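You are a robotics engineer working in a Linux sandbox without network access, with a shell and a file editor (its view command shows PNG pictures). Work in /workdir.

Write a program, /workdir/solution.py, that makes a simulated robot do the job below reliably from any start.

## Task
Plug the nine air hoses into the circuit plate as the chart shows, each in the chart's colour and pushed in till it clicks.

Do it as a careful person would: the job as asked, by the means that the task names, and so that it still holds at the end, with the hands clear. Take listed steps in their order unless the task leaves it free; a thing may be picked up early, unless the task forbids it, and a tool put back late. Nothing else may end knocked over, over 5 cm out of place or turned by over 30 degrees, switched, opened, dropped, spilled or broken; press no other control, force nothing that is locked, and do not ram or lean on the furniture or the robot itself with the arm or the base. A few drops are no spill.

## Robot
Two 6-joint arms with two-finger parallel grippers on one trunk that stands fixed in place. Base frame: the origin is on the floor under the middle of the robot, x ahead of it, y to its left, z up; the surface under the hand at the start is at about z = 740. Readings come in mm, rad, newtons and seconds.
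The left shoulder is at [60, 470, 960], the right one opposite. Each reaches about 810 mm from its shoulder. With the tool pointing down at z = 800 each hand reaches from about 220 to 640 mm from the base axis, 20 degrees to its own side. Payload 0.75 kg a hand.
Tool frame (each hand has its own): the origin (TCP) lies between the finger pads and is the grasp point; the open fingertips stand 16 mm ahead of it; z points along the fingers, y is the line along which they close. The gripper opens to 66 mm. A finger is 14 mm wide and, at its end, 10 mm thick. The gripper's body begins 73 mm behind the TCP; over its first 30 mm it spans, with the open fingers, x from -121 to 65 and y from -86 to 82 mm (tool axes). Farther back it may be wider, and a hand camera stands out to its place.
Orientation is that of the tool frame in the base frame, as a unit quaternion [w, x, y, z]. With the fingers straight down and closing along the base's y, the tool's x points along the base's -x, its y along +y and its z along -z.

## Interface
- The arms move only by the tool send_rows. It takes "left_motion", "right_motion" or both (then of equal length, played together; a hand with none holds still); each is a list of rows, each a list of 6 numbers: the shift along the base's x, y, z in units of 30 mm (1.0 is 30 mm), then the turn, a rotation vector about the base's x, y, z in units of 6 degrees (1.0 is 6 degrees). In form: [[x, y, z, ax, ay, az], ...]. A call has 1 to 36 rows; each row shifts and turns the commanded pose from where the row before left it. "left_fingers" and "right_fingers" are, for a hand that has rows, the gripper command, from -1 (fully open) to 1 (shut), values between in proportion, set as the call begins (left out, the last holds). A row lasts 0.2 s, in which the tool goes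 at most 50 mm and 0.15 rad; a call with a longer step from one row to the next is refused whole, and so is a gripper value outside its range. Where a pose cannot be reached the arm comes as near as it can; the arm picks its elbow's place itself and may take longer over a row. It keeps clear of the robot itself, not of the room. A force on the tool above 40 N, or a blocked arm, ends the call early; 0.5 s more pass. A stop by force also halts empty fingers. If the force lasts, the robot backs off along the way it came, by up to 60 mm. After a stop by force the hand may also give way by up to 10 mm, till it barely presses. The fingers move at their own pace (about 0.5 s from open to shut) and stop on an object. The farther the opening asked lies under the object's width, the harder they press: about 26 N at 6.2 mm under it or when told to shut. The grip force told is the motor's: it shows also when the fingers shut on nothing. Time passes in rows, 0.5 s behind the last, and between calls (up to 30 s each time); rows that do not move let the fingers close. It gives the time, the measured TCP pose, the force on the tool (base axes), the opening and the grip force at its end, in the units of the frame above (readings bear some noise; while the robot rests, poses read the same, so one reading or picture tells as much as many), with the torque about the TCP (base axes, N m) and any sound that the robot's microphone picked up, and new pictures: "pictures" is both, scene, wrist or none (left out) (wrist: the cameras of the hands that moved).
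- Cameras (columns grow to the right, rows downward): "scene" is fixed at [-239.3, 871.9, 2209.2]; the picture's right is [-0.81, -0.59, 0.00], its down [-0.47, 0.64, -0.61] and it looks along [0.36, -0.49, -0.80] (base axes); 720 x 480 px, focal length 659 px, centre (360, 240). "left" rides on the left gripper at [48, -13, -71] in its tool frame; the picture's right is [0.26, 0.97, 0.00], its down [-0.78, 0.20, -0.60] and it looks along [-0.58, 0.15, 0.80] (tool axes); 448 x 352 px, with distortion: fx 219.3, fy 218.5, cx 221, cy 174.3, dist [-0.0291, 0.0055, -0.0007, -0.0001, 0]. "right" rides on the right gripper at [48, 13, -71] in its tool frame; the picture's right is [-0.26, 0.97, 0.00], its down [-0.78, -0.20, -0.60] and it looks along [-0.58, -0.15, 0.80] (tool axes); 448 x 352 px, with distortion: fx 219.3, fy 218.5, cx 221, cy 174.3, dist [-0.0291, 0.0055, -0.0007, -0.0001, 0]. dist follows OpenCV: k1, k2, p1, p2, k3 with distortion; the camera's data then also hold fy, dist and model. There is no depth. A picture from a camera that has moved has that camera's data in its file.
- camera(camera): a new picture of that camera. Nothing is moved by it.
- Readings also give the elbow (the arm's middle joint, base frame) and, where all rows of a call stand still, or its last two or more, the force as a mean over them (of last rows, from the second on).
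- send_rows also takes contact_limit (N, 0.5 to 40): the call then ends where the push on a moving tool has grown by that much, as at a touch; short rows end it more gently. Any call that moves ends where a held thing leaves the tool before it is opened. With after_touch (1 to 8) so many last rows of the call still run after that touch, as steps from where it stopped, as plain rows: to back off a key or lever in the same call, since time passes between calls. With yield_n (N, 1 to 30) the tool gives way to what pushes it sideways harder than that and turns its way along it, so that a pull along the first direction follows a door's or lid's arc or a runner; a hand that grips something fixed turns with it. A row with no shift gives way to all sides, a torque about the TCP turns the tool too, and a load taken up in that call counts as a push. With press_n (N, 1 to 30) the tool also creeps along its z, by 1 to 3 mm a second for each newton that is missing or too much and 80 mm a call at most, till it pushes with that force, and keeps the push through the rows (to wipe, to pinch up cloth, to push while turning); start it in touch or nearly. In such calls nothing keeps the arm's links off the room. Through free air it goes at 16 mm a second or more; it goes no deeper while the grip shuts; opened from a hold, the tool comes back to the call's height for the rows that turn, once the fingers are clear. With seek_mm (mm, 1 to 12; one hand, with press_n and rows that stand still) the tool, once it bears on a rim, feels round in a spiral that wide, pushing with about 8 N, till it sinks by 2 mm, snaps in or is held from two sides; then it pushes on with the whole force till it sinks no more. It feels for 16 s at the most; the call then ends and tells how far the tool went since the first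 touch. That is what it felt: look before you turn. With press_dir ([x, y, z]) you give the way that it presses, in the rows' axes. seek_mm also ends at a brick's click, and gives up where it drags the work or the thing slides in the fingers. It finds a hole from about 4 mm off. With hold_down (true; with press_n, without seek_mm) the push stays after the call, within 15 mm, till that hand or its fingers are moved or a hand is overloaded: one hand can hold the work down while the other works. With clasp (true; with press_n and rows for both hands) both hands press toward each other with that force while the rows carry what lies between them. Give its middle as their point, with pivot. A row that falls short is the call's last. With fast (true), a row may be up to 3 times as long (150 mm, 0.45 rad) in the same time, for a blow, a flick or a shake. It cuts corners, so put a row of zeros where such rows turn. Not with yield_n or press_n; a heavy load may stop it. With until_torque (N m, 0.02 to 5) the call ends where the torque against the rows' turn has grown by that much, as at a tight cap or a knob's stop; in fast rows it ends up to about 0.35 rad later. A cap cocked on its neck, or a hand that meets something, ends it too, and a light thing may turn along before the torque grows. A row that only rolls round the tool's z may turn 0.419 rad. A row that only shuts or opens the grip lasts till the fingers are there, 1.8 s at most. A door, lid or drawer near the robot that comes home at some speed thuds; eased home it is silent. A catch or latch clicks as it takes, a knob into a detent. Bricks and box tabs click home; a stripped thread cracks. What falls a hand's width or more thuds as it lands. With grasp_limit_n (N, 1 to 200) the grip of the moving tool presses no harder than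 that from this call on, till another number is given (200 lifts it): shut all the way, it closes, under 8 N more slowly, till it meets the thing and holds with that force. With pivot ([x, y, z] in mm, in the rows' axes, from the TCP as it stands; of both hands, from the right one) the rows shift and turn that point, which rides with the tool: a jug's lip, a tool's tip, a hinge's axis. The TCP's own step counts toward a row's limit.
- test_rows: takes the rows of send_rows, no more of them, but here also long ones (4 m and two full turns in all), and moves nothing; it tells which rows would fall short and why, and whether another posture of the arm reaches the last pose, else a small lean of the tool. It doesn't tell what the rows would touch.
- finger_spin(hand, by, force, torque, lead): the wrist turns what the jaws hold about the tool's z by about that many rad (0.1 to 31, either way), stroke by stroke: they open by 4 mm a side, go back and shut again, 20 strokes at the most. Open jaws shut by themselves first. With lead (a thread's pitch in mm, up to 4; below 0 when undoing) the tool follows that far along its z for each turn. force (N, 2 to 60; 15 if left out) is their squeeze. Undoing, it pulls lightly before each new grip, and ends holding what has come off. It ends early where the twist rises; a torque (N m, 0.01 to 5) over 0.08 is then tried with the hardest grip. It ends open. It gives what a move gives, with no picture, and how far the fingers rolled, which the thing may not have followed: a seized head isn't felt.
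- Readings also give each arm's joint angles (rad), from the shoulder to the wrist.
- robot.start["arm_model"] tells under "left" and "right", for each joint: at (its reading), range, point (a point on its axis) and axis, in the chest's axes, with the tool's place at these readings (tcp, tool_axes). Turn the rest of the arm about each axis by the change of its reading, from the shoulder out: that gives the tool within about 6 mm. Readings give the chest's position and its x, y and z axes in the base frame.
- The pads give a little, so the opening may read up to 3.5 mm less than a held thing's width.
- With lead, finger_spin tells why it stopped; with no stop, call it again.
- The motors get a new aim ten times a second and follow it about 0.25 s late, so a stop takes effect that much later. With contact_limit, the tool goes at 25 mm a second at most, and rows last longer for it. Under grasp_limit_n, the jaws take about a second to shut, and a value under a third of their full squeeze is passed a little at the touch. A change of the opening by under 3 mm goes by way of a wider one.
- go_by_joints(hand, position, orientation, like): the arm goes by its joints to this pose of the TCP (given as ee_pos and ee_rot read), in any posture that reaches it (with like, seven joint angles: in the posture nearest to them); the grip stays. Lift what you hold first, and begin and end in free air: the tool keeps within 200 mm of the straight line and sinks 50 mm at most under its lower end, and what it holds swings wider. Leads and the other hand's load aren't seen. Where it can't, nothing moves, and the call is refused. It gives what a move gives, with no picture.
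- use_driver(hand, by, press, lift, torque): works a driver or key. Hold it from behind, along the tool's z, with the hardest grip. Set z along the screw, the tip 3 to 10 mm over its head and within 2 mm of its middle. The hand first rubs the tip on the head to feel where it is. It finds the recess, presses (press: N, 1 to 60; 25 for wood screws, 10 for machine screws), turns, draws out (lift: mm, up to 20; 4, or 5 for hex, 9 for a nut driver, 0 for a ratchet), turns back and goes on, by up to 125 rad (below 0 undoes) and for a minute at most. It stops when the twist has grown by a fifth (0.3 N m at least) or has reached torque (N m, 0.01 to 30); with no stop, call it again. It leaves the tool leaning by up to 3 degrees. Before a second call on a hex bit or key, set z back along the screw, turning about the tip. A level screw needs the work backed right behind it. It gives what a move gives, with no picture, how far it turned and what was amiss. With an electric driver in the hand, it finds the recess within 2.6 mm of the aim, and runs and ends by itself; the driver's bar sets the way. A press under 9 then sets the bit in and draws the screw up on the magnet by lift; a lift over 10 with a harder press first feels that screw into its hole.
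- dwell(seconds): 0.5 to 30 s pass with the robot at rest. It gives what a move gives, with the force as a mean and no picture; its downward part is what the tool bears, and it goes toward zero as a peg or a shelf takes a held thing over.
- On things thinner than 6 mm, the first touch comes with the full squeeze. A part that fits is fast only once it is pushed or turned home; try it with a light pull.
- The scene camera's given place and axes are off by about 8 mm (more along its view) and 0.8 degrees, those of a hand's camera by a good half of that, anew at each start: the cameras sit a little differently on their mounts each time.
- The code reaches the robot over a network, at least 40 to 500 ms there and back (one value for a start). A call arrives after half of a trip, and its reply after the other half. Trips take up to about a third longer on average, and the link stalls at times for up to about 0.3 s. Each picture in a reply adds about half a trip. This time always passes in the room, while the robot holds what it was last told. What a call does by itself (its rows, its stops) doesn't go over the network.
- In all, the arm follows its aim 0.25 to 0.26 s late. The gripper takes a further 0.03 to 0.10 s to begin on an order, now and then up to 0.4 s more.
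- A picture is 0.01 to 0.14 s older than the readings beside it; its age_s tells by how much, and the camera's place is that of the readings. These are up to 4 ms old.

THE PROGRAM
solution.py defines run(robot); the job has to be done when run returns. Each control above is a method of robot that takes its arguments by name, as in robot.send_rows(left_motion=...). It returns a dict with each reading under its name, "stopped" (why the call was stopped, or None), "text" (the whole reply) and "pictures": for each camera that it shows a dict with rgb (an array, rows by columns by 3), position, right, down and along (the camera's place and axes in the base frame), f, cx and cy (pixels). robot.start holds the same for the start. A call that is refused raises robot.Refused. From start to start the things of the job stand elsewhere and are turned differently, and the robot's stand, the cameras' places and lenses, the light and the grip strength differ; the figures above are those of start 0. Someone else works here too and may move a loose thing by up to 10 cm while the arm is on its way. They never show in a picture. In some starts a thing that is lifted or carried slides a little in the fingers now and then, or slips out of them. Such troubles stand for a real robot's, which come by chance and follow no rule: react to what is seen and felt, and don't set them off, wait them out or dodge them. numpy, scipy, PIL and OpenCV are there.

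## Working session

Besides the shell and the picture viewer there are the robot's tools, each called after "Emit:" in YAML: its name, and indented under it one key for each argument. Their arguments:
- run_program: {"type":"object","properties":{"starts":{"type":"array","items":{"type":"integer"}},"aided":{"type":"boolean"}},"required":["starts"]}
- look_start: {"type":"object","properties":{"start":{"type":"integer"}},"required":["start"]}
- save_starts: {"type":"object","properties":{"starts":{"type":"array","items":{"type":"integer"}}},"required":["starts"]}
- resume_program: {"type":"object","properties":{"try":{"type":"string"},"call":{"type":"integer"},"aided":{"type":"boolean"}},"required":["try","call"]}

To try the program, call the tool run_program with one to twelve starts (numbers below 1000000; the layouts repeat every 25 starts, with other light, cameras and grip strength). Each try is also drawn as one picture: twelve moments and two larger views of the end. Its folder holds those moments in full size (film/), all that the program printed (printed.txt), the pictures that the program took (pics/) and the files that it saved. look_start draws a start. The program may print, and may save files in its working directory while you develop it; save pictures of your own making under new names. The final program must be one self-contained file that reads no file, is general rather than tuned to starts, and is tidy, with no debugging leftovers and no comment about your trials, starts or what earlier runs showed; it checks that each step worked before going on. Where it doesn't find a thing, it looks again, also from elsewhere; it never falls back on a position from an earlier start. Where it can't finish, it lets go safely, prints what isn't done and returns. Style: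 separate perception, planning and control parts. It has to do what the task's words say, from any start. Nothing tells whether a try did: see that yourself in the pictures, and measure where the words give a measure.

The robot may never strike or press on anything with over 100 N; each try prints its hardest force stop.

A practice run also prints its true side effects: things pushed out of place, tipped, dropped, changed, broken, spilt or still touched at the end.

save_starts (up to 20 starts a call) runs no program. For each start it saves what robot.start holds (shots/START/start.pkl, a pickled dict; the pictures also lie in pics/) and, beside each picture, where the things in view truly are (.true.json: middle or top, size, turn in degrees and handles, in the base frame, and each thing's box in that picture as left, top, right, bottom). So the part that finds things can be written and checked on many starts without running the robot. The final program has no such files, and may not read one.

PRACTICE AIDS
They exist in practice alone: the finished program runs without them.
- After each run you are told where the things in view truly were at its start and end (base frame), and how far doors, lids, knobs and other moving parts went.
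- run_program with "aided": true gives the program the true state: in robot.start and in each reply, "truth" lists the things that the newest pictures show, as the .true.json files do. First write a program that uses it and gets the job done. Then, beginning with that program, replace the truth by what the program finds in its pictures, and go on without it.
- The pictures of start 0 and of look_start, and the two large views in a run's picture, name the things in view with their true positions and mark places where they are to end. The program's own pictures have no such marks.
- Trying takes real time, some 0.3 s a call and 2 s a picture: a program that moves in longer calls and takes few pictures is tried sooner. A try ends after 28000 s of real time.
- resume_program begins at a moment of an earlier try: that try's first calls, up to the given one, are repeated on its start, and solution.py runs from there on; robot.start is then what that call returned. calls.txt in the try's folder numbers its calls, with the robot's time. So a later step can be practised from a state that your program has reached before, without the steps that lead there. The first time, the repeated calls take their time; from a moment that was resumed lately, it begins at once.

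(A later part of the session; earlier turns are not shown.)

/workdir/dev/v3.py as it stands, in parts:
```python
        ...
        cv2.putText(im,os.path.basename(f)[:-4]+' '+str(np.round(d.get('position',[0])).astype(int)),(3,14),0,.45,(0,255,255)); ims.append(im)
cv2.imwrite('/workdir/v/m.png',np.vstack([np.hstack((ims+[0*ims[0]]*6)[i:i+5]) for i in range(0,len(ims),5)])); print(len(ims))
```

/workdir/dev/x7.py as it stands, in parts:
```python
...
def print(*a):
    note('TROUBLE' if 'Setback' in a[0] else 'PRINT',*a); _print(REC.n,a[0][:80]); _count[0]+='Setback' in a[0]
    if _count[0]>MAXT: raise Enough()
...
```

```bash
cd /workdir && sed -n 360,700p src/d_plan.py
```

```text
    """Whether a plug can lie at a place; the chart and the next bench have things of the same colours."""
    x, y, _ = scene.plate.to_local(place)
    return -180 < x < 420 and abs(y) < 620 and (place[2] < TABLE_Z + 15 or scene.clearances(place[None])[2] > 25)


def over_plate(scene, place, margin=0.0):
    x, y, _ = scene.plate.to_local(place)
    return bool(np.all(np.array([-x, x, -y, y]) < PLATE_PARTS[0, :4] * [-1, 1, -1, 1] + margin))


def on_table(scene, picture, plug):
    """Whether a plug that seems to lie at the table's level is on the table and not on the plate."""
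    return (on_bench(scene, plug.centre) and not over_plate(scene, plug.centre)
            and not any(looks_like(picture, plug, other) for other in scene.seated_plugs()))


def viewing_pose(place, R, distance):
    """The tool's pose that has a place in the camera's view between the open fingers."""
    return Pose(place - R @ (CAMERA_SEAT + distance * np.array([-0.34, 0, 0.94])), R)


def viewing_postures(hand, place, distance):
    """Postures in which the camera has a free view of a place, as much from above as the arm allows."""
    for tilt in np.radians([-20, 0, 15, 30, 45]):
        pose = viewing_pose(place, leaning(heading(place - SHOULDER[hand]) * max(tilt, 0) / 0.8, tilt), distance)
        if any(q[2] > 0.6 for q in postures(hand, pose)):
            break
    return postures_near(hand, pose)


def plan_view(scene, place, hands, poses):
    """The easiest view of a place on the plate for one of `hands`, past the other hand: cost and (hand, posture)."""
    options = []
    for hand, tilt, distance in itertools.product(hands, (0, 0.25, 0.5, 0.75), (270, 310)):
        for azimuth in azimuths(hand, -30, 120, 30):
            pose, other = viewing_pose(place, leaning(azimuth, tilt), distance), OTHER[hand]
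            cost = 0.05 * distance + 4 * abs(tilt - 0.25) + scene.crowding(hand, pose, FULL_OPENING)
            if other not in hands:
                cost += (clash({hand: pose, other: poses[other]}, {hand: FULL_OPENING, other: HOLDING})
                         + 5 * entanglement(other, poses[other], HOLDING, np.linspace(pose.to_world(CAMERA_SEAT), place, 20)))
            options += [(cost + strain(q), (hand, q)) for q in postures(hand, pose)]
    return cheapest(options)


def plan_pick(scene, plugs, neighbours):
    """The easiest of some lying plugs to pick: cost and (plug, hand, grip, posture)."""
    options = []
    for plug, hand, angle in itertools.product(plugs, HANDS, (GRIP_ANGLE, GRIP_ANGLE + 0.09, np.pi / 2)):
        grip = table_grip(angle)
        pose = pose_around(Plug(plug.centre, plug.axis * [1, 1, 0]), grip, heading(-plug.axis))
        points = np.array([other.point(s) for other in neighbours if other is not plug for s in (-15, 0, 15)])
        hemmed = shortfall(gaps_to_hand(hand, pose, PICK_OPENING, points), 11).sum() if len(points) else 0
        cost = (scene.crowding(hand, pose, PICK_OPENING) + hemmed + 80 * (angle - GRIP_ANGLE)
                + 30 * (1 - plug.quality) + 150 * plug.doubtful + 2 * abs(heading(-plug.axis)))
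        options += [(cost + strain(q, True) + 300 * shortfall(q[2], 0.9), (plug, hand, grip, q)) for q in postures(hand, pose)]
    return cheapest(options)


def plan_pinch(scene, stretches):
    """The easiest way to pinch a lying hose at one of its stretches: cost and (hand, posture)."""
    options = []
    for stretch, hand, tilt in itertools.product(stretches, HANDS, (-0.6, -0.3, 0, 0.3, 0.6)):
        for either in (stretch, stretch.reversed()):
            pose = pose_around(either, table_grip(np.pi / 2 + tilt), heading(-either.axis))
            options += [(strain(q, True) + 5 * abs(tilt) + scene.crowding(hand, pose, PINCH_OPENING), (hand, q))
                        for q in postures(hand, pose)]
    return cheapest(options)


def plan_retrieval(scene, plug, hose, reaching):
    """The easiest way to take a plug, however it lies, by its barrel or its neck: cost and (target, hand, grip, posture).

    `hose` has points 2 mm apart from the plug's tail on. `reaching` is each hand's cost of getting the plug to its
    port; a hand that takes the neck leaves that to the other.
    """
    def further(option):
        _, hand, _, q = option
        poses = [stand_off(forward(hand, q), (back, 0)) for back in (0, 25, 55)]
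        return 3 * entanglement(hand, poses[0], 0, hose[40::5]) + sum(
            scene.crowding(hand, pose, PICK_OPENING) + 3 * entanglement(hand, pose, PICK_OPENING, hose[::5]) for pose in poses)

    necks = [Plug(hose[index] + NECK * unit(hose[index - 3] - hose[index + 3]), hose[index - 3] - hose[index + 3])
             for index in (11, 16)]
    options = []
    for hand, angle, azimuth in itertools.product(HANDS, GRIP_ANGLE + np.arange(4) * 0.3, np.radians(range(0, 360, 15))):
        for target, grip, cost in [(plug, table_grip(angle), reaching[hand])] + [
                (neck, neck_grip(angle, 4.0), reaching[OTHER[hand]] + 10) for neck in necks]:
            pose = pose_around(target, grip, azimuth)
            if pose.R[2, 2] < -0.4:
                cost += 300 * shortfall(plug.axis @ pose.R[:, 0], 0.6)      # a hose keeps its bend in the fingers
                options += [(cost + 25 * (angle - GRIP_ANGLE) + 30 * (1 - plug.quality) + 60 * plug.doubtful
                             + strain(q, True), (target, hand, grip, q)) for q in postures(hand, pose)]
    return cheapest(options, further)


def hanging_pose(length, grip, place, azimuth):
    """The pose of a hand that holds one end of a hose so that the other end's plug hangs near `place`."""
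    R = leaning(azimuth, grip_angle(grip) - np.radians(38))
    return Pose(place - HANG_AHEAD * about_z(azimuth)[:, 0] + (length - 28) * UP, R)


def lifted_posture(hand, q, length):
    """The posture, turned from q as little as will do, in which a hand has lifted a picked hose clear of everything."""
    pose, options = forward(hand, q), []
    place = np.r_[pose.p[:2], HANDOVER_Z + length - 28]
    for tilt, inward, roll in itertools.product((0.3, 0.6, 0.9), range(0, 200, 20), (-0.5, 0, 0.5)):
        fingers = leaning(heading(place - SHOULDER[hand]), tilt)[:, 2]
        turn = rotation(unit(np.cross(pose.R[:, 2], fingers)) * angle_between(pose.R[:, 2], fingers))
        lifted = Pose(place - inward * unit(fingers * [1, 1, 0]), turn @ pose.R @ about_z(roll))
        options += [(norm(other - q) + 0.01 * inward + 3 * tilt + 100 * shortfall(other[2], 0.85), other)
                    for other in postures(hand, lifted, 0.1)]
    return chosen(cheapest(options), 'lift the hose')


def hose_load(scene, colour, grips, anchors):
    """The cost of the hose in hand as a function of the hands' poses and openings."""
    def load(poses, openings):
        ends = [seated_plug(scene.port(name)) for name in anchors] + [AIR_GRIP.carried(poses[hand]) for hand in grips]
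        cost = sum(scene.obstruction(grip.carried(poses[hand])) for hand, grip in grips.items())
        if len(ends) == 1:
            hanging = Plug(np.r_[ends[0].point(-HANG_AHEAD)[:2], ends[0].centre[2] - length + 28], -UP)
            cost += scene.obstruction(hanging)
            hose = np.linspace(ends[0].point(-HANG_AHEAD), hanging.centre, 12)
        else:
            cost += tautness(length, ends)
            hose = hose_room(ends, length)
        return cost + sum(3 * entanglement(hand, poses[hand], openings[hand] if hand in grips else FULL_OPENING, hose)
                          for hand in HANDS if len(ends) == 2 or hand not in grips)

    length = free_length(colour, *grips.values()) if grips else 0
    return load if grips else lambda poses, openings: 0.0


def way_back(scene, hand, pose, opening):
    """The poses by which an empty hand draws back along its fingers; it rises first if there is no room behind it."""
    def at(back, rise):
        return pose.shifted(rise * UP - back * pose.R[:, 2])

    def cost(stages):
        marks = np.vstack([np.linspace(a, b, 2 + 2 // len(stages))[1:] for a, b in zip([(0, 0)] + stages, stages)])
        return 0.2 * stages[-1][1] + 2 * np.mean([scene.crowding(hand, at(*mark), opening) for mark in marks])

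    options = [(60, 0)], [(25, 20), (60, 20)], [(15, 40), (60, 40)], [(0, 50), (60, 60)]
    return [at(*stage) for stage in min(options, key=cost)]


def neck_target(plug, neck):
    """The plug to aim a grip by the neck at: one that would hang nearly straight from the neck's place."""
    axis = unit(plug.axis - UP)
    return Plug(neck + NECK * axis, axis)


def stand_off(pose, stage):
    fingers = pose.R[:, 2]
    return pose.shifted(-stage[0] * fingers - stage[1] * unit(fingers * [1, 1, 0]))


class Handover:
    """The holder's posture that lets a plug hang at `place`, and the way the other hand comes for it."""

    def __init__(self, holder, holding, place, grip, azimuth, taking):
        self.holder, self.taker = holder, OTHER[holder]
        self.holding, self.place, self.grip, self.azimuth, self.taking = holding, place, grip, azimuth, taking

    def suits(self, pose):
        """Whether the taker reaches a pose about as easily as the planned one."""
        q = nearest_posture(self.taker, pose, self.taking)
        return q is not None and strain(q, True) < strain(self.taking, True) + 4

    def clash(self):
        held, taking = forward(self.holder, self.holding), forward(self.taker, self.taking)
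        return sum(0.5 * clash({self.holder: held, self.taker: stand_off(taking, stage)},
                               {self.holder: HOLDING, self.taker: FULL_OPENING}) for stage in STAND_OFFS)


def handovers(scene, holder, hold, place, grip, hose=()):
    """The handovers at one place with their costs; hold(place, azimuth) is the holder's pose, `hose` the hose's room."""
    taker, holds, takes = OTHER[holder], [], []
    for azimuth in azimuths(holder, 25, 100, 15):
        pose = hold(place, azimuth)
        holds += [(strain(q) + 2 * scene.crowding(holder, pose, HOLDING) + 3 * entanglement(holder, pose, HOLDING, hose),
                   azimuth, q) for q in postures(holder, pose)]
    for azimuth in azimuths(taker, 25, 115, 15) if holds else []:
        poses = [stand_off(pose_around(Plug(place, -UP), grip, azimuth), stage) for stage in STAND_OFFS]
        for q in postures(taker, poses[-1]):
            waiting = nearest_posture(taker, poses[0], q)
            if waiting is not None:
                cost = sum(scene.crowding(taker, pose, FULL_OPENING) + entanglement(taker, pose, FULL_OPENING, hose)
                           for pose in poses) / 2 + 3 * entanglement(taker, poses[-1], PINCH_OPENING, hose)
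                takes.append((cost + strain(waiting) + 2 * strain(q, True) + 40 * shortfall(abs(q[4]), 0.5)
                              + 20 * shortfall(q[2], 1.0), azimuth, q))
    cost = scene.obstruction(Plug(place, -UP))
    return [(cost + a + b + 10 * shortfall(abs(azimuth - holding_azimuth), 2.4),
             Handover(holder, holding, place, grip, azimuth, taking))
            for a, holding_azimuth, holding in holds for b, azimuth, taking in takes]


def plan_handover(scene, colour, holder, held, grip, site):
    """Where, near `site`, to let a hose hang so that the other hand can take its free end with `grip`."""
    def hold(place, azimuth):
        return hanging_pose(free_length(colour, held), held, place, azimuth)

    places = [np.array([scene.plate.p[0] + x, y, HANDOVER_Z]) for x in (-20, 20, 60) for y in range(-200, 201, 40)]
    return cheapest([(cost + 0.02 * norm((place - site)[:2]), option) for place in places
                     for cost, option in handovers(scene, holder, hold, place, grip)], Handover.clash)


def plan_anchored_handover(scene, colour, holder, held, name):
    """Where to hold a hose whose other end is in the port `name`, to pass from its neck to its plug or back."""
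    def hold(place, azimuth):
        return pose_around(Plug(place, -UP), held, azimuth)

    def ends(place):
        return [seated, Plug(place + (NECK - 6) * UP, -UP)]

    seated, length = seated_plug(scene.port(name)), free_length(colour, NECK_GRIP)
    grip = AIR_GRIP if by_the_neck(held) else NECK_GRIP
    places = [(tautness(length, ends(place)) + 0.002 * shortfall(place[2] - seated.centre[2], 110), place)
              for place in places_round(seated.centre, (50, 75, 100), range(35, 140, 20))]
    return cheapest([(base + cost, option) for base, place in places if base + scene.obstruction(Plug(place, -UP)) < 30
                     for cost, option in handovers(scene, holder, hold, place, grip, hose_room(ends(place), length))],
                    Handover.clash)


class Way:
    """One hand's way down to a port with its plug, and back without it."""

    def __init__(self, scene, hand, name, grip, azimuth, seated):
        self.hand, self.name, self.grip, self.azimuth, self.seated = hand, name, grip, azimuth, seated
        self.port = scene.port(name)
        pose = forward(hand, seated)
        self.inward = [pose.shifted(rise * UP) for rise in (0, 45, 90)]
        self.outward = [pose.shifted(-back * pose.R[:, 2] + rise * UP)
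                        for back, rise in ((0, 0), (30, 0), (60, 0), (60, 45), (60, 90))]

    def over(self, height):
        """The posture that has the hand a height over where the plug is seated."""
        return shifted_posture(self.hand, self.seated, height * UP)

    def crowding(self, scene, after):
        """The cost of this way; `after` is the scene once the plug is in."""
        pushing = forward(self.hand, self.seated + deflection(self.hand, self.seated, -15 * UP))
        return (np.dot([scene.crowding(self.hand, pose, HOLDING) for pose in self.inward], [1, 0.5, 0.3])
                + 0.5 * shortfall(platform_gap(self.hand, pushing, HOLDING), 10)
                + 2 * entanglement(self.hand, self.inward[0], HOLDING, after.hose(self.name))
                + 0.6 * sum((scene if index < 2 else after).crowding(self.hand, pose, RELEASE_OPENING)
                            for index, pose in enumerate(self.outward)))

    def clash(self, other):
        """The cost of the other hand being at a pose meanwhile."""
        openings = {self.hand: RELEASE_OPENING, OTHER[self.hand]: HOLDING}
        return sum(clash({self.hand: pose, OTHER[self.hand]: other}, openings)
                   for pose in (self.inward[1], self.outward[0], self.outward[3]))


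def ways_to(scene, hand, name, grip):
    """A hand's ways to a port as (cost, way), the cheapest first."""
    ways, after = [], scene.with_ports(name)
    for azimuth in azimuths(hand, -20, 130, 7.5):
        pose = pose_around(seated_plug(scene.port(name)), steered(grip), azimuth)
        q = min(postures(hand, pose), key=strain, default=None)
        if q is not None:
            way = Way(scene, hand, name, grip, azimuth, q)
            ways.append((strain(q, True) + strain(way.over(25), True) + way.crowding(scene, after), way))
    return sorted(ways, key=lambda pair: pair[0])


def reaching_costs(scene, name):
    """For each hand, how much harder it is for it to reach a port than for the better one."""
    costs = {hand: min(cheapest(ways_to(scene, hand, name, AIR_GRIP))[0], 1e4) for hand in HANDS}
    return {hand: cost - min(costs.values()) for hand, cost in costs.items()}


def plan_first_plug(scene, colour, hand, ports, grips):
    """A hand's way to the first of two ports: cost and (way, the posture in which the other hand holds the hose)."""
    other, seated = OTHER[hand], seated_plug(scene.port(ports[0]))
    length, ways = free_length(colour, grips[other]), ways_to(scene, hand, ports[0], grips[hand])[:6]
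    stand_in = AIR_GRIP if by_the_neck(grips[other]) else grips[other]

    def crowding(pose, hose):
        return 3 * entanglement(other, pose, HOLDING, hose) + sum(
            weight * scene.crowding(other, pose.shifted(rise * UP), HOLDING)
            + scene.obstruction(grips[other].carried(pose.shifted(rise * UP))) for weight, rise in ((2, 0), (1, 50)))

    options = []
    for place in places_round(seated.centre, (60, 90, 120), range(55, 180, 25)) if ways else []:
        ends = [seated, Plug(place, -UP)]
        cost = (tautness(length, ends) + 0.002 * shortfall(100, slack(length, ends))
                + 0.02 * norm((place - scene.port(ports[1]))[:2]))
        if cost < 30:
            hose = hose_room(ends, length)
            poses = [pose_around(ends[1], stand_in, azimuth) for azimuth in azimuths(other, 10, 110, 20)]
            waits = [(cost + strain(q) + crowding(pose, hose), q) for pose in poses for q in postures(other, pose)]
            for way_cost, way in ways if waits else []:
                way_cost += 2 * entanglement(hand, way.inward[0], HOLDING, hose)
                options += [(way_cost + wait_cost, (way, q)) for wait_cost, q in waits]
    return cheapest(options, lambda option: option[0].clash(forward(other, option[1])))


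def plan_roles(scene, colour, ports):
    """Which hand plugs in where: cost and the two (hand, port) in order. One hand may have to do both."""
    options = []
    for names, hands in itertools.product(itertools.permutations(ports), itertools.product(HANDS, repeat=2)):
        costs = [cheapest(ways_to(before, hand, name, AIR_GRIP))[0]
                 for before, hand, name in zip((scene, scene.with_ports(names[0])), hands, names)]
        options.append((sum(costs) + 8 * (hands[0] == hands[1]), (names, hands, costs[0])))

    def further(option):
        names, (hand, last), counted = option
        grips = {hand: AIR_GRIP, OTHER[hand]: NECK_GRIP if hand == last else AIR_GRIP}
        cost = plan_first_plug(scene, colour, hand, names, grips)[0] - counted
        if hand == last:
            cost += plan_anchored_handover(scene.with_ports(names[0]), colour, OTHER[hand], NECK_GRIP, names[0])[0]
        return cost

    cost, best = cheapest(options, further)
    return cost, best and list(zip(best[1], best[0]))


class HoleSearch:
    """Where a port's hole probably is, from where the camera puts it, given where the pin has met the rim."""

    STEP = 0.5

    def __init__(self, azimuth):
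        marks = np.arange(-6, 6.1, self.STEP)
        ahead, aside = np.meshgrid(marks, marks)
        self.offsets = np.stack([ahead, aside, 0 * ahead], -1) @ about_z(azimuth).T
        spread = ((ahead + 0.7) / 1.3) ** 2 + (aside / 0.8) ** 2
        self.belief = np.exp(-spread / 2) + 0.03 * np.exp(-spread / 12)

    def best(self):
        chance = ndimage.gaussian_filter(self.belief, 1.0 / self.STEP)
        return self.offsets[np.unravel_index(chance.argmax(), chance.shape)]

    def missed(self, landing):
        distance = np.linalg.norm((self.offsets - landing)[..., :2], axis=-1)
        self.belief *= 1 - 0.95 / (1 + np.exp((distance - 1.8) / 0.3))
```

```bash
cd /workdir && python3 -c "
from PIL import Image
im=Image.open('runs/036_start150/film.png'); print(im.size)
im=Image.open('runs/036_start150/film/11_1165s.png'); print(im.size)
"; ls runs/036_start15*/film | grep -E '^(runs|11_)'
```

```text
(1280, 1000)
(640, 400)
runs/036_start150/film:
11_1165s.png
runs/036_start151/film:
11_1421s.png
runs/036_start152/film:
11_1535s.png
runs/036_start153/film:
11_3440s.png
runs/036_start154/film:
11_1198s.png
runs/036_start155/film:
11_1113s.png
runs/036_start156/film:
11_1135s.png
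runs/036_start157/film:
11_1241s.png
runs/036_start158/film:
11_2159s.png
runs/036_start159/film:
11_1035s.png
```

View /workdir/runs/036_start150/film.png

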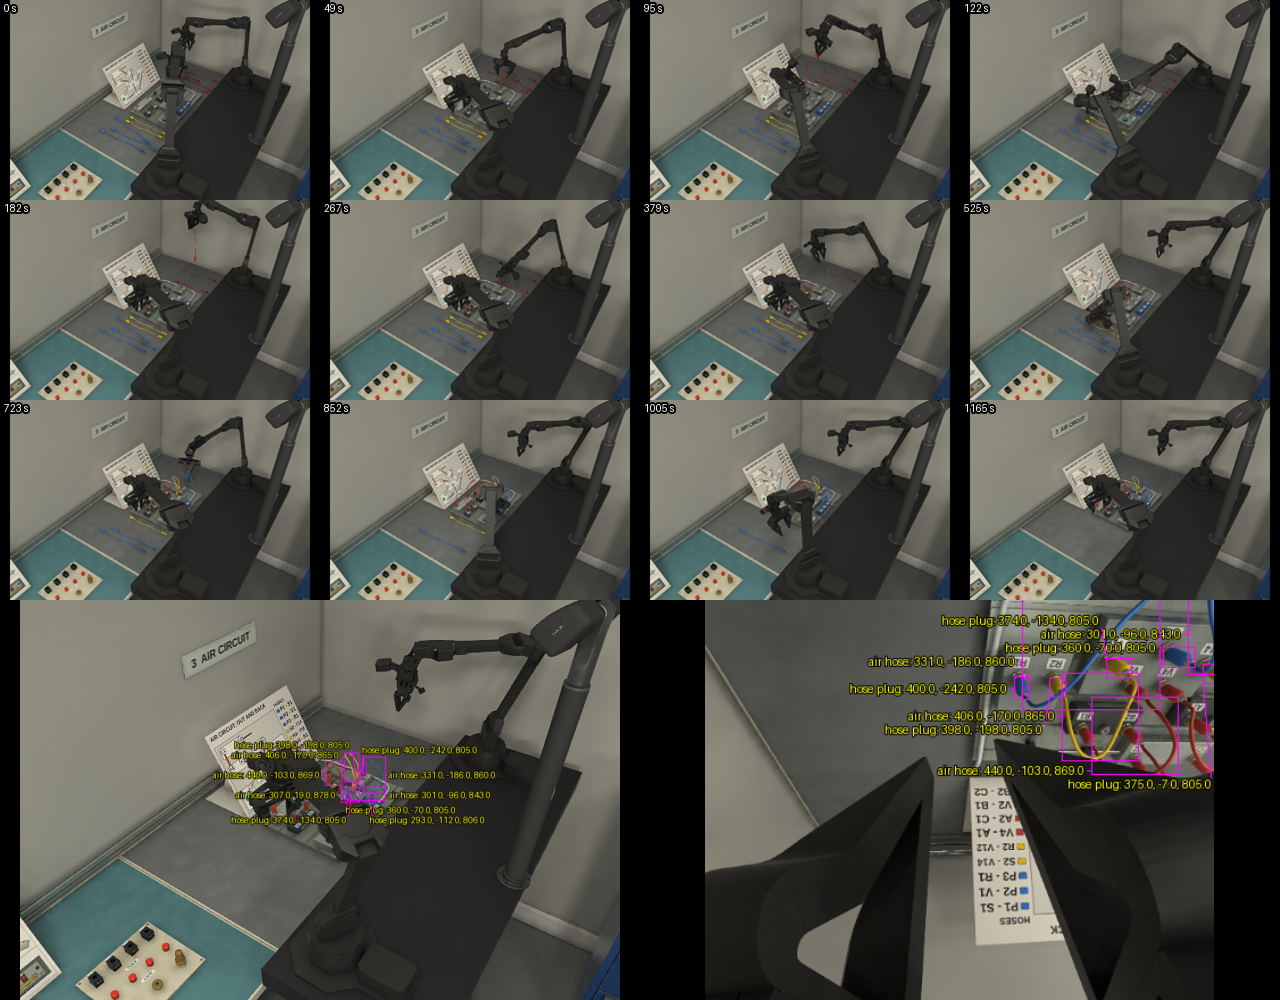

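```bash
cd /workdir && cat src/e_control.py; cat dev/lib.py; cat dev/mk.sh; cat dev/rec.py
```

```text
# =============================================================================
# Control: moving the arms and taking pictures
# =============================================================================

ROW_UNITS = np.array([30.0] * 3 + [np.radians(6.0)] * 3)
ROWS_PER_CALL = 36


def finger_command(opening):
    return float(np.clip(1 - 2 * opening / FULL_OPENING, -1, 1))


def fell_short(reply):
    return any('out of reach' in key for key in reply)


class Play:
    """Predicts where the soft joints of an arm come to rest, relative to their command."""

    def __init__(self, hand):
        self.hand = hand
        self.learnt = np.zeros((2, 6))      # for falling and for rising joints

    def lag(self, q, direction):
        """Reading minus command; `direction` runs from -1 (falling) to 1 (rising) for each joint."""
        elbow, wrist, tool = arm_frames(self.hand, q)
        outward = unit(np.r_[(wrist - SHOULDER[self.hand])[:2], 0])
        lever = 0.6 * wrist + 0.4 * tool.p
        sag = np.array([0, 3.7e-5 * (lever - SHOULDER[self.hand]) @ outward,
                        2.7e-5 * (lever - elbow) @ outward, 0, 0, 0])
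        friction = np.array([0.003, 0.004, 0.004, 0.003, 0.003, 0.002]) + 0.55 * np.abs(sag)
        rising = (direction + 1) / 2
        return sag - direction * friction + (1 - rising) * self.learnt[0] + rising * self.learnt[1]

    def observe(self, q, direction, lag):
        surprise = np.clip(lag - self.lag(q, direction), -0.01, 0.01)
        self.learnt += 0.35 * surprise * np.array([direction <= -1, direction >= 1])


class Rig:
    """The robot, moved and read in true poses."""

    def __init__(self, robot):
        self.robot = robot
        self.readings = dict(robot.start)
        self.calibration = Calibration()
        self.play = {hand: Play(hand) for hand in HANDS}
        self.command = {hand: self.read_pose(hand) for hand in HANDS}
        self.adrift = set(HANDS)        # hands whose commanded pose is only estimated
        self.openings = {hand: FULL_OPENING for hand in HANDS}
        self.sounds = ''

    # ---- readings ----

    def take_in(self, reply):
        self.readings.update(reply)
        self.sounds += ' ' + str(reply.get('heard', ''))
        return reply

    def heard(self, sound):
        """Whether a sound has been heard since this was last asked."""
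        before, self.sounds = self.sounds, self.sounds.replace(sound, '')
        return before != self.sounds

    def joints(self, hand):
        return joint_angles(self.readings, hand)

    def posture(self, hand):
        return self.joints(hand) + self.calibration.joint_errors(hand)

    def read_pose(self, hand):
        return Pose(self.readings[hand + '_ee_pos'], from_quaternion(self.readings[hand + '_ee_rot']))

    def pose(self, hand):
        return self.calibration.correction(hand, self.joints(hand)) @ self.read_pose(hand)

    def width(self, hand):
        return float(self.readings[hand + '_width'])

    def force(self, hand):
        return np.array(self.readings[hand + '_ft_force'], float)

    def look(self, hand):
        data = self.take_in(self.robot.camera(camera=hand))['pictures'][hand]
        picture = Picture(hand, data, self.joints(hand))
        picture.pose = self.calibration.camera_pose(picture)
        return picture

    # ---- motion ----

    def send(self, commands, openings=None):
        """Play equally long lists of commanded poses, one list for each hand that takes part."""
        chains = {hand: [self.command[hand]] for hand in commands}
        for poses in zip(*commands.values()):
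            steps = [chain[-1].step_to(pose) for chain, pose in zip(chains.values(), poses)]
            parts = 1 + int(max(max(norm(step[:3]) / 48, norm(step[3:]) / 0.145) for step in steps))
            for chain, step in zip(chains.values(), steps):
                chain += [chain[-1].moved(step * (k + 1) / parts) for k in range(parts)]
        fingers = {hand + '_fingers': finger_command(opening) for hand, opening in (openings or {}).items()}
        self.openings.update(openings or {})
        while True:
            rows = {hand + '_motion': [(a.step_to(b) / ROW_UNITS).tolist() for a, b in zip(chain[:ROWS_PER_CALL], chain[1:])]
                    for hand, chain in chains.items()}
            reply = self.take_in(self.robot.send_rows(pictures='none', **rows, **fingers))
            chains = {hand: chain[ROWS_PER_CALL:] or chain[-1:] for hand, chain in chains.items()}
            self.command.update({hand: chain[0] for hand, chain in chains.items()})
            if reply['stopped'] or fell_short(reply):
                self.command.update({hand: self.command_for(hand, self.joints(hand), np.zeros(6)) for hand in chains})
                self.adrift.update(chains)
                return reply
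            if max(map(len, chains.values())) == 1:
                return reply

    def command_for(self, hand, q, direction):
        """The pose to command for the joints, arriving in `direction`, to come to rest at the readings q."""
        return forward(hand, q - self.play[hand].lag(q, direction))

    def go_by_joints(self, hand, posture):
        """Go to a true posture by an absolute command, after which the commanded pose is known."""
        q = posture - self.calibration.joint_errors(hand)
        pose = self.command_for(hand, q, np.clip((q - self.joints(hand)) / 0.004, -1, 1))
        try:
            reply = self.take_in(self.robot.go_by_joints(
                hand=hand, position=pose.p.tolist(), orientation=to_quaternion(pose.R), like=np.insert(q, 2, 0).tolist()))
        except self.robot.Refused:
            return False
        if reply['stopped']:
            self.command[hand] = self.command_for(hand, self.joints(hand), np.zeros(6))
            self.adrift.add(hand)
        else:
            self.command[hand] = pose
            self.adrift.discard(hand)
        return not reply['stopped']

    def fingers(self, hand, opening):
        self.send({hand: [self.command[hand]] * 3}, {hand: opening})

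    def wait(self, seconds):
        self.take_in(self.robot.dwell(seconds=seconds))

    def progress(self, paths):
        """The share of their paths that the hands have come."""
        poses, scale = {hand: self.pose(hand) for hand in paths}, [1] * 3 + [100] * 3
        return min(np.linspace(0, 1, 51), key=lambda share: sum(
            norm(poses[hand].step_to(forward(hand, along(path, share))) * scale) for hand, path in paths.items()))

    def follow(self, paths, speed, openings=None):
        """Move along paths, each a list of true postures, at up to `speed` mm/s. Returns what went wrong, or None.

        Where rows fall short, mostly at a straight wrist, the arms go on by their joints for a stretch.
        """
        for _ in range(4):
            reply = self.stream(paths, speed, openings)
            if reply['stopped'] or not fell_short(reply):
                return reply['stopped']
            shares = np.minimum(self.progress(paths) + np.arange(0.04, 0.3, 0.02), 1)
            bent = [share for share in shares if all(abs(along(path, share)[4]) > 0.2 for path in paths.values())]
            paths = stretches(paths, (bent or shares[-1:])[0], 1)
            if not all(self.go_by_joints(hand, path[0]) for hand, path in paths.items()):
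                break
        return 'the way is out of reach'

    def stream(self, paths, speed, openings):
        """Send paths as rows that start and stop gently and allow for the joints' play."""
        grid = np.linspace(0, 1, 41)
        effort = np.zeros(len(grid) - 1)
        for hand, path in paths.items():
            qs = np.array([along(path, s) for s in grid])
            poses = [forward(hand, q) for q in qs]
            steps = np.array([a.step_to(b) for a, b in zip(poses, poses[1:])])
            effort = np.max([effort, np.linalg.norm(steps[:, :3], axis=1) / (0.2 * speed),
                             np.linalg.norm(steps[:, 3:], axis=1) / 0.11,
                             np.abs(np.diff(qs, axis=0)).max(1) / 0.2], axis=0)
        done = np.r_[0, np.cumsum(effort + 1e-6)]
        pace = np.minimum(1, np.minimum(*(np.arange(1, int(done[-1]) + 5)[::d] for d in (1, -1))) / 4)
        marks = np.interp(np.cumsum(pace) / pace.sum() * done[-1], done, grid)
        commands, directions = {}, {}
        for hand, path in paths.items():
            errors = self.calibration.joint_errors(hand)
            qs = np.array([along(path, s) for s in np.r_[0, marks]]) - errors
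            direction, commands[hand] = np.zeros(6), []
            slack = self.command_for(hand, qs[0], direction).step_to(self.command[hand])
            for before, q, share in zip(qs, qs[1:], np.linspace(1, 0, len(qs))[1:]):
                direction = np.clip(direction + (q - before) / 0.004, -1, 1)
                commands[hand].append(self.command_for(hand, q, direction).moved(slack * share ** 4))
            directions[hand] = direction
        reply = self.send(commands, openings)
        for hand in set(paths) - self.adrift:
            self.play[hand].observe(self.joints(hand), directions[hand], self.joints(hand) - self.commanded_joints(hand))
        return reply

    def joint_step(self, hand, step):
        """The joints' changes for a small step of the tool (shift and turn), and the direction of each."""
        weights = np.array([1.0] * 3 + [90.0] * 3)
        J = arm_jacobian(hand, self.joints(hand)) * weights[:, None]
        ease = np.diag([10.0, 10.0, 10.0, 25.0, 15.0, 15.0]) ** 2
        change = np.linalg.solve(J.T @ J + ease, J.T @ (step * weights))
        moving = np.abs(change) * np.linalg.norm(J, axis=0) > 0.35
        return change * moving, np.sign(change) * moving

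    def nudge(self, hand, step):
        """Make a small step, allowing for the joints' play."""
        q, play = self.joints(hand), self.play[hand]
        change, direction = self.joint_step(hand, step)
        commanded = self.commanded_joints(hand)
        slack = np.clip((q - commanded - play.lag(q, direction)) * direction, 0, None)
        commanded += change + 0.85 * direction * slack
        stride = self.command[hand].step_to(forward(hand, commanded))
        rows = 2 + int(max(norm(stride[:3]) / 8, norm(stride[3:]) / 0.06))
        reply = self.send({hand: [self.command[hand].moved(stride * (k + 1) / rows) for k in range(rows)]})
        if hand not in self.adrift:
            moved = (self.joints(hand) - q) * direction > 0.0015
            play.observe(q, direction * moved, self.joints(hand) - commanded)
        return reply

    def exert(self, hand, shift, forces):
        """Command a small shift and, on top of it, what the soft joints need to exert one force after the other."""
        q = self.joints(hand)
        change, direction = self.joint_step(hand, np.r_[shift, 0, 0, 0])
        unloaded = q + change - self.play[hand].lag(q, direction)
        poses = [self.command[hand]]
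        for force in forces:
            stride = poses[-1].step_to(forward(hand, unloaded + deflection(hand, q, force)))
            rows = 2 + int(max(norm(stride[:3]) / 8, norm(stride[3:]) / 0.06))
            poses += [poses[-1].moved(stride * (k + 1) / rows) for k in range(rows)]
        return self.send({hand: poses[1:]})

    def commanded_joints(self, hand):
        q = self.joints(hand)
        J = arm_jacobian(hand, q) * np.array([1.0] * 3 + [200.0] * 3)[:, None]
        for _ in range(3):
            gap = forward(hand, q).step_to(self.command[hand]) * ([1.0] * 3 + [200.0] * 3)
            q = q + np.linalg.solve(J.T @ J + 25 * np.eye(6), J.T @ gap)
        return q

    def settle(self, hand, goal, tolerance=1.0, tries=5):
        """Nudge the tool till it is within `tolerance` mm of `goal`; returns the distance left."""
        for _ in range(tries):
            step = self.pose(hand).step_to(goal)
            if norm(step[:3]) < tolerance and norm(step[3:]) < 0.03:
                break
            if self.nudge(hand, step)['stopped'] or -self.force(hand) @ unit(step[:3]) > 22:
                break
        return norm(goal.p - self.pose(hand).p)

import glob,pickle,sys,time,os
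for _f in sorted(glob.glob('/workdir/src/[a-z]_*.py')): exec(compile(open(_f).read(),_f,'exec'))
np.set_printoptions(precision=2, suppress=True, linewidth=200)
def pics_of(path):
    L=pickle.load(open(path,'rb')); V=[]
    for i,o in enumerate(L):
        for h in HANDS:
            if h in o.get('pictures',{}) and h+'_ee_pos' in o:
                p=Picture(h,o['pictures'][h],joint_angles(o,h)); p.i=i; p.o=o; V.append(p)
    return V
sys.path.insert(0,"/workdir/dev"); from mont import mont
def drawplug(im,p,plug,col=(0,255,0),S=1):
    pts,_=outline(p,plug); f=lambda P: np.round(((np.clip(p.project(P),-2000,2000)+.5)*S-.5)*8).astype(np.int32)
    cv2.polylines(im,[f(pts)],True,col,1,cv2.LINE_AA,3); cv2.polylines(im,[f(plug.point(np.array([BARREL_HALF,BARREL_HALF+PIN_LENGTH])))],False,col,1,cv2.LINE_AA,3)
def big(p,S=1): return cv2.resize(p.rgb[...,::-1].copy(),None,fx=S,fy=S,interpolation=cv2.INTER_CUBIC)
def crop(p,plugs,P=None,half=50,S=4):
    im=big(p,S)
    for pl,c in zip(plugs,[(0,255,0),(255,0,255),(255,255,0),(255,255,255)]*9): drawplug(im,p,pl,c,S)
    uv=(p.project(plugs[0].centre if P is None else P)+.5)*S
    return cv2.getRectSubPix(im,(2*half*S,)*2,(float(round(uv[0]))+.5,float(round(uv[1]))+.5))
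exec(open('/workdir/dev/rec.py').read().replace('Rig.look=_look2','').replace('Rig.send=_send2',''))
def load(run):
    if os.path.exists(f'/workdir/runs/{run}/pics.pkl'): return {n:(p,T) for n,p,T in unplain(pickle.load(open(f'/workdir/runs/{run}/pics.pkl','rb')))}
    f=open(f'/workdir/runs/{run}/pics.seq','rb'); out={}
    try:
        while True:
            n,p,T=unplain(pickle.load(f)); out[n]=(p,T)
    except EOFError: return out
def moves(run): return unplain(pickle.load(open(f'/workdir/runs/{run}/moves.pkl','rb')))
def P(pl): return f'{pl.centre.round(1)} ax{pl.axis.round(2)*1} q{pl.quality:.2f} ang {np.degrees(np.arctan2(pl.axis[0],pl.axis[2])):.1f}'
#!/bin/bash
cd /workdir; (cat src/[a-z]_*.py dev/rec.py dev/$1.py; echo "RESUME=None;ONE=False;MAXT=12"; echo "$2") > solution.py; python3 -m py_compile solution.py

# ---------------- development only ----------------
import pickle, traceback, time, copy
np.set_printoptions(precision=2, suppress=True, linewidth=200)
D=np.radians
class Rec:
    def __init__(s,robot): s.r=robot; s.start=robot.start; s.Refused=robot.Refused; s.n=0; s.f=open('log.txt','w'); s.pics=open('pics.seq','wb'); s.moves=[]; s.t0=time.time(); s.last=dict(robot.start)
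    def __getattr__(s,name):
        def call(**k):
            o=getattr(s.r,name)(**k); s.n+=1; s.last.update(o)
            ex={a:b for a,b in o.items() if a not in('stopped','text','t','pictures','truth','chest position','chest axes','stops so far') and not a.startswith(('left_','right_')) and 'joints allow' not in a}
            if name=='camera': s.f.write(f'{s.n} camera {k}\n')
            else:
                hs=[h for h in HANDS if h+'_motion' in k or k.get('hand')==h]
                s.f.write(f"{s.n} {name} t={o.get('t')} "+' '.join(f"{h} n={len(k.get(h+'_motion',[]))} p={o[h+'_ee_pos']} F={o[h+'_ft_force']} w={o[h+'_width']}" for h in hs)+f" {({a:b for a,b in k.items() if not a.endswith('motion') and a!='pictures'}) or ''} {(o.get('stopped') or '')[:110]} {({a:b for a,b in ex.items() if not a.startswith('stopped')}) or ''}\n")
            s.f.flush(); return o
        return call
def note(*a):
    REC.f.write('   # '+' '.join(str(x.round(2) if isinstance(x,np.ndarray) else round(x,2) if isinstance(x,float) else x) for x in a)+'\n'); REC.f.flush()
_look=Rig.look
def _look2(self,hand):
    p=_look(self,hand); pickle.dump(plain((REC.n,p,{h:self.pose(h) for h in HANDS})),REC.pics); REC.pics.flush(); return p
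Rig.look=_look2
_send=Rig.send
def _send2(self,commands,*a,**k):
    o=_send(self,commands,*a,**k)
    for h in commands: REC.moves.append((REC.n,h,commands[h][-1],{x:y for x,y in o.items() if x.startswith(h) or x=='stopped'},k))
    return o
Rig.send=_send2
def plain(o):
    if isinstance(o,Picture): return {'__cls':'Picture',**{k:plain(v) for k,v in o.__dict__.items() if k not in('colours','brightness','brass','_purity')},'_purity':{}}
    if type(o).__name__ in globals() and hasattr(o,'__dict__') and not isinstance(o,(Rec,np.ndarray)): return {'__cls':type(o).__name__,**{k:plain(v) for k,v in o.__dict__.items() if k not in('robot','rig')}}
    if isinstance(o,dict): return {k:plain(v) for k,v in o.items()}
    if isinstance(o,(list,tuple)): return type(o)(plain(v) for v in o)
    return o
def unplain(o):
    if isinstance(o,dict):
        d={k:unplain(v) for k,v in o.items() if k!='__cls'}
        if '__cls' not in o: return d
        x=object.__new__(globals()[o['__cls']]); x.__dict__.update(d); return x
    if isinstance(o,(list,tuple)): return type(o)(unplain(v) for v in o)
    return o
def checkpoint(rig,name,**extra):
    note('CHECKPOINT',name,REC.n); pickle.dump(plain(dict(rig=rig,**extra)),open(f'cp_{name}.pkl','wb'))
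def restore(path):
    d=unplain(pickle.load(open('/workdir/runs/'+path,'rb'))); d['rig'].robot=REC; return d
def harness(fn,robot):
    global REC
    REC=Rec(robot)
    try: fn(REC)
    except Exception: note(traceback.format_exc()); __import__("builtins").print(traceback.format_exc()[-600:])
    finally:
        pickle.dump(plain(REC.moves),open('moves.pkl','wb')); note('real',time.time()-REC.t0)
```

```bash
cd /workdir && ls runs/036_start150/pics | tail -6; cat dev/v3.py; cat dev/mont.py; python3 - <<'E'
import glob,cv2,numpy as np
ims=[]
for s in range(150,162):
    fs=sorted(glob.glob(f'/workdir/runs/036_start{s}/pics/*.png')+glob.glob(f'/workdir/runs/036_start{s}/pics/*.jpg'),key=lambda f:int(f.split('/')[-1].split('_')[0]))
    im=cv2.imread(fs[-1]); im=im[:230]; cv2.putText(im,str(s),(5,20),0,0.7,(0,255,255),2); ims.append(im); print(s,len(fs),fs[-1],im.shape)
m=np.vstack([np.hstack(ims[i:i+3]) for i in range(0,12,3)]); cv2.imwrite('/workdir/v/m.png',m)
E
```

```text
598_left.json
598_left.png
601_left.json
601_left.png
604_left.json
604_left.png
import sys,glob,cv2,numpy as np,json,os
run,a,b=sys.argv[1],int(sys.argv[2]),int(sys.argv[3]); ims=[]
for f in sorted(glob.glob(f'/workdir/runs/{run}/pics/*.png'),key=lambda f:int(os.path.basename(f).split('_')[0])):
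    n=int(os.path.basename(f).split('_')[0])
    if a<=n<=b:
        im=cv2.resize(cv2.imread(f),(336,264)); d=json.load(open(f[:-3]+'json')) if os.path.exists(f[:-3]+'json') else {}
        cv2.putText(im,os.path.basename(f)[:-4]+' '+str(np.round(d.get('position',[0])).astype(int)),(3,14),0,.45,(0,255,255)); ims.append(im)
cv2.imwrite('/workdir/v/m.png',np.vstack([np.hstack((ims+[0*ims[0]]*6)[i:i+5]) for i in range(0,len(ims),5)])); print(len(ims))
import sys,cv2,numpy as np
def mont(files,out,cols=3,scale=1.0,rot=False,labels=None,crop=None):
    ims=[]
    for i,f in enumerate(files):
        im=cv2.imread(f) if isinstance(f,str) else f
        if crop: im=im[crop[1]:crop[3],crop[0]:crop[2]]
        if rot: im=im[::-1,::-1]
        im=cv2.resize(np.ascontiguousarray(im),None,fx=scale,fy=scale,interpolation=cv2.INTER_CUBIC if scale>1 else cv2.INTER_AREA)
        cv2.putText(im,labels[i] if labels else (f.split('/')[-1][:-4] if isinstance(f,str) else str(i)),(4,16),0,.5,(0,255,255),1)
        ims.append(im)
    h=max(i.shape[0] for i in ims); w=max(i.shape[1] for i in ims)
    rows=(len(ims)+cols-1)//cols
    M=np.zeros((rows*h,cols*w,3),np.uint8)
    for i,im in enumerate(ims): M[i//cols*h:i//cols*h+im.shape[0],i%cols*w:i%cols*w+im.shape[1]]=im
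    cv2.imwrite(out,M)
if __name__=='__main__':
    mont(sys.argv[4:],'/workdir/v/m.png',int(sys.argv[1]),float(sys.argv[2]),sys.argv[3]=='r')
150 115 /workdir/runs/036_start150/pics/604_left.png (230, 448, 3)
151 134 /workdir/runs/036_start151/pics/729_right.png (230, 448, 3)
152 176 /workdir/runs/036_start152/pics/846_right.png (230, 448, 3)
153 588 /workdir/runs/036_start153/pics/1856_left.png (230, 448, 3)
154 138 /workdir/runs/036_start154/pics/681_right.png (230, 448, 3)
155 121 /workdir/runs/036_start155/pics/610_right.png (230, 448, 3)
156 129 /workdir/runs/036_start156/pics/642_right.png (230, 448, 3)
157 121 /workdir/runs/036_start157/pics/609_right.png (230, 448, 3)
158 315 /workdir/runs/036_start158/pics/1112_left.png (230, 448, 3)
159 115 /workdir/runs/036_start159/pics/602_right.png (230, 448, 3)
160 117 /workdir/runs/036_start160/pics/602_right.png (230, 448, 3)
161 144 /workdir/runs/036_start161/pics/715_left.png (230, 448, 3)
```

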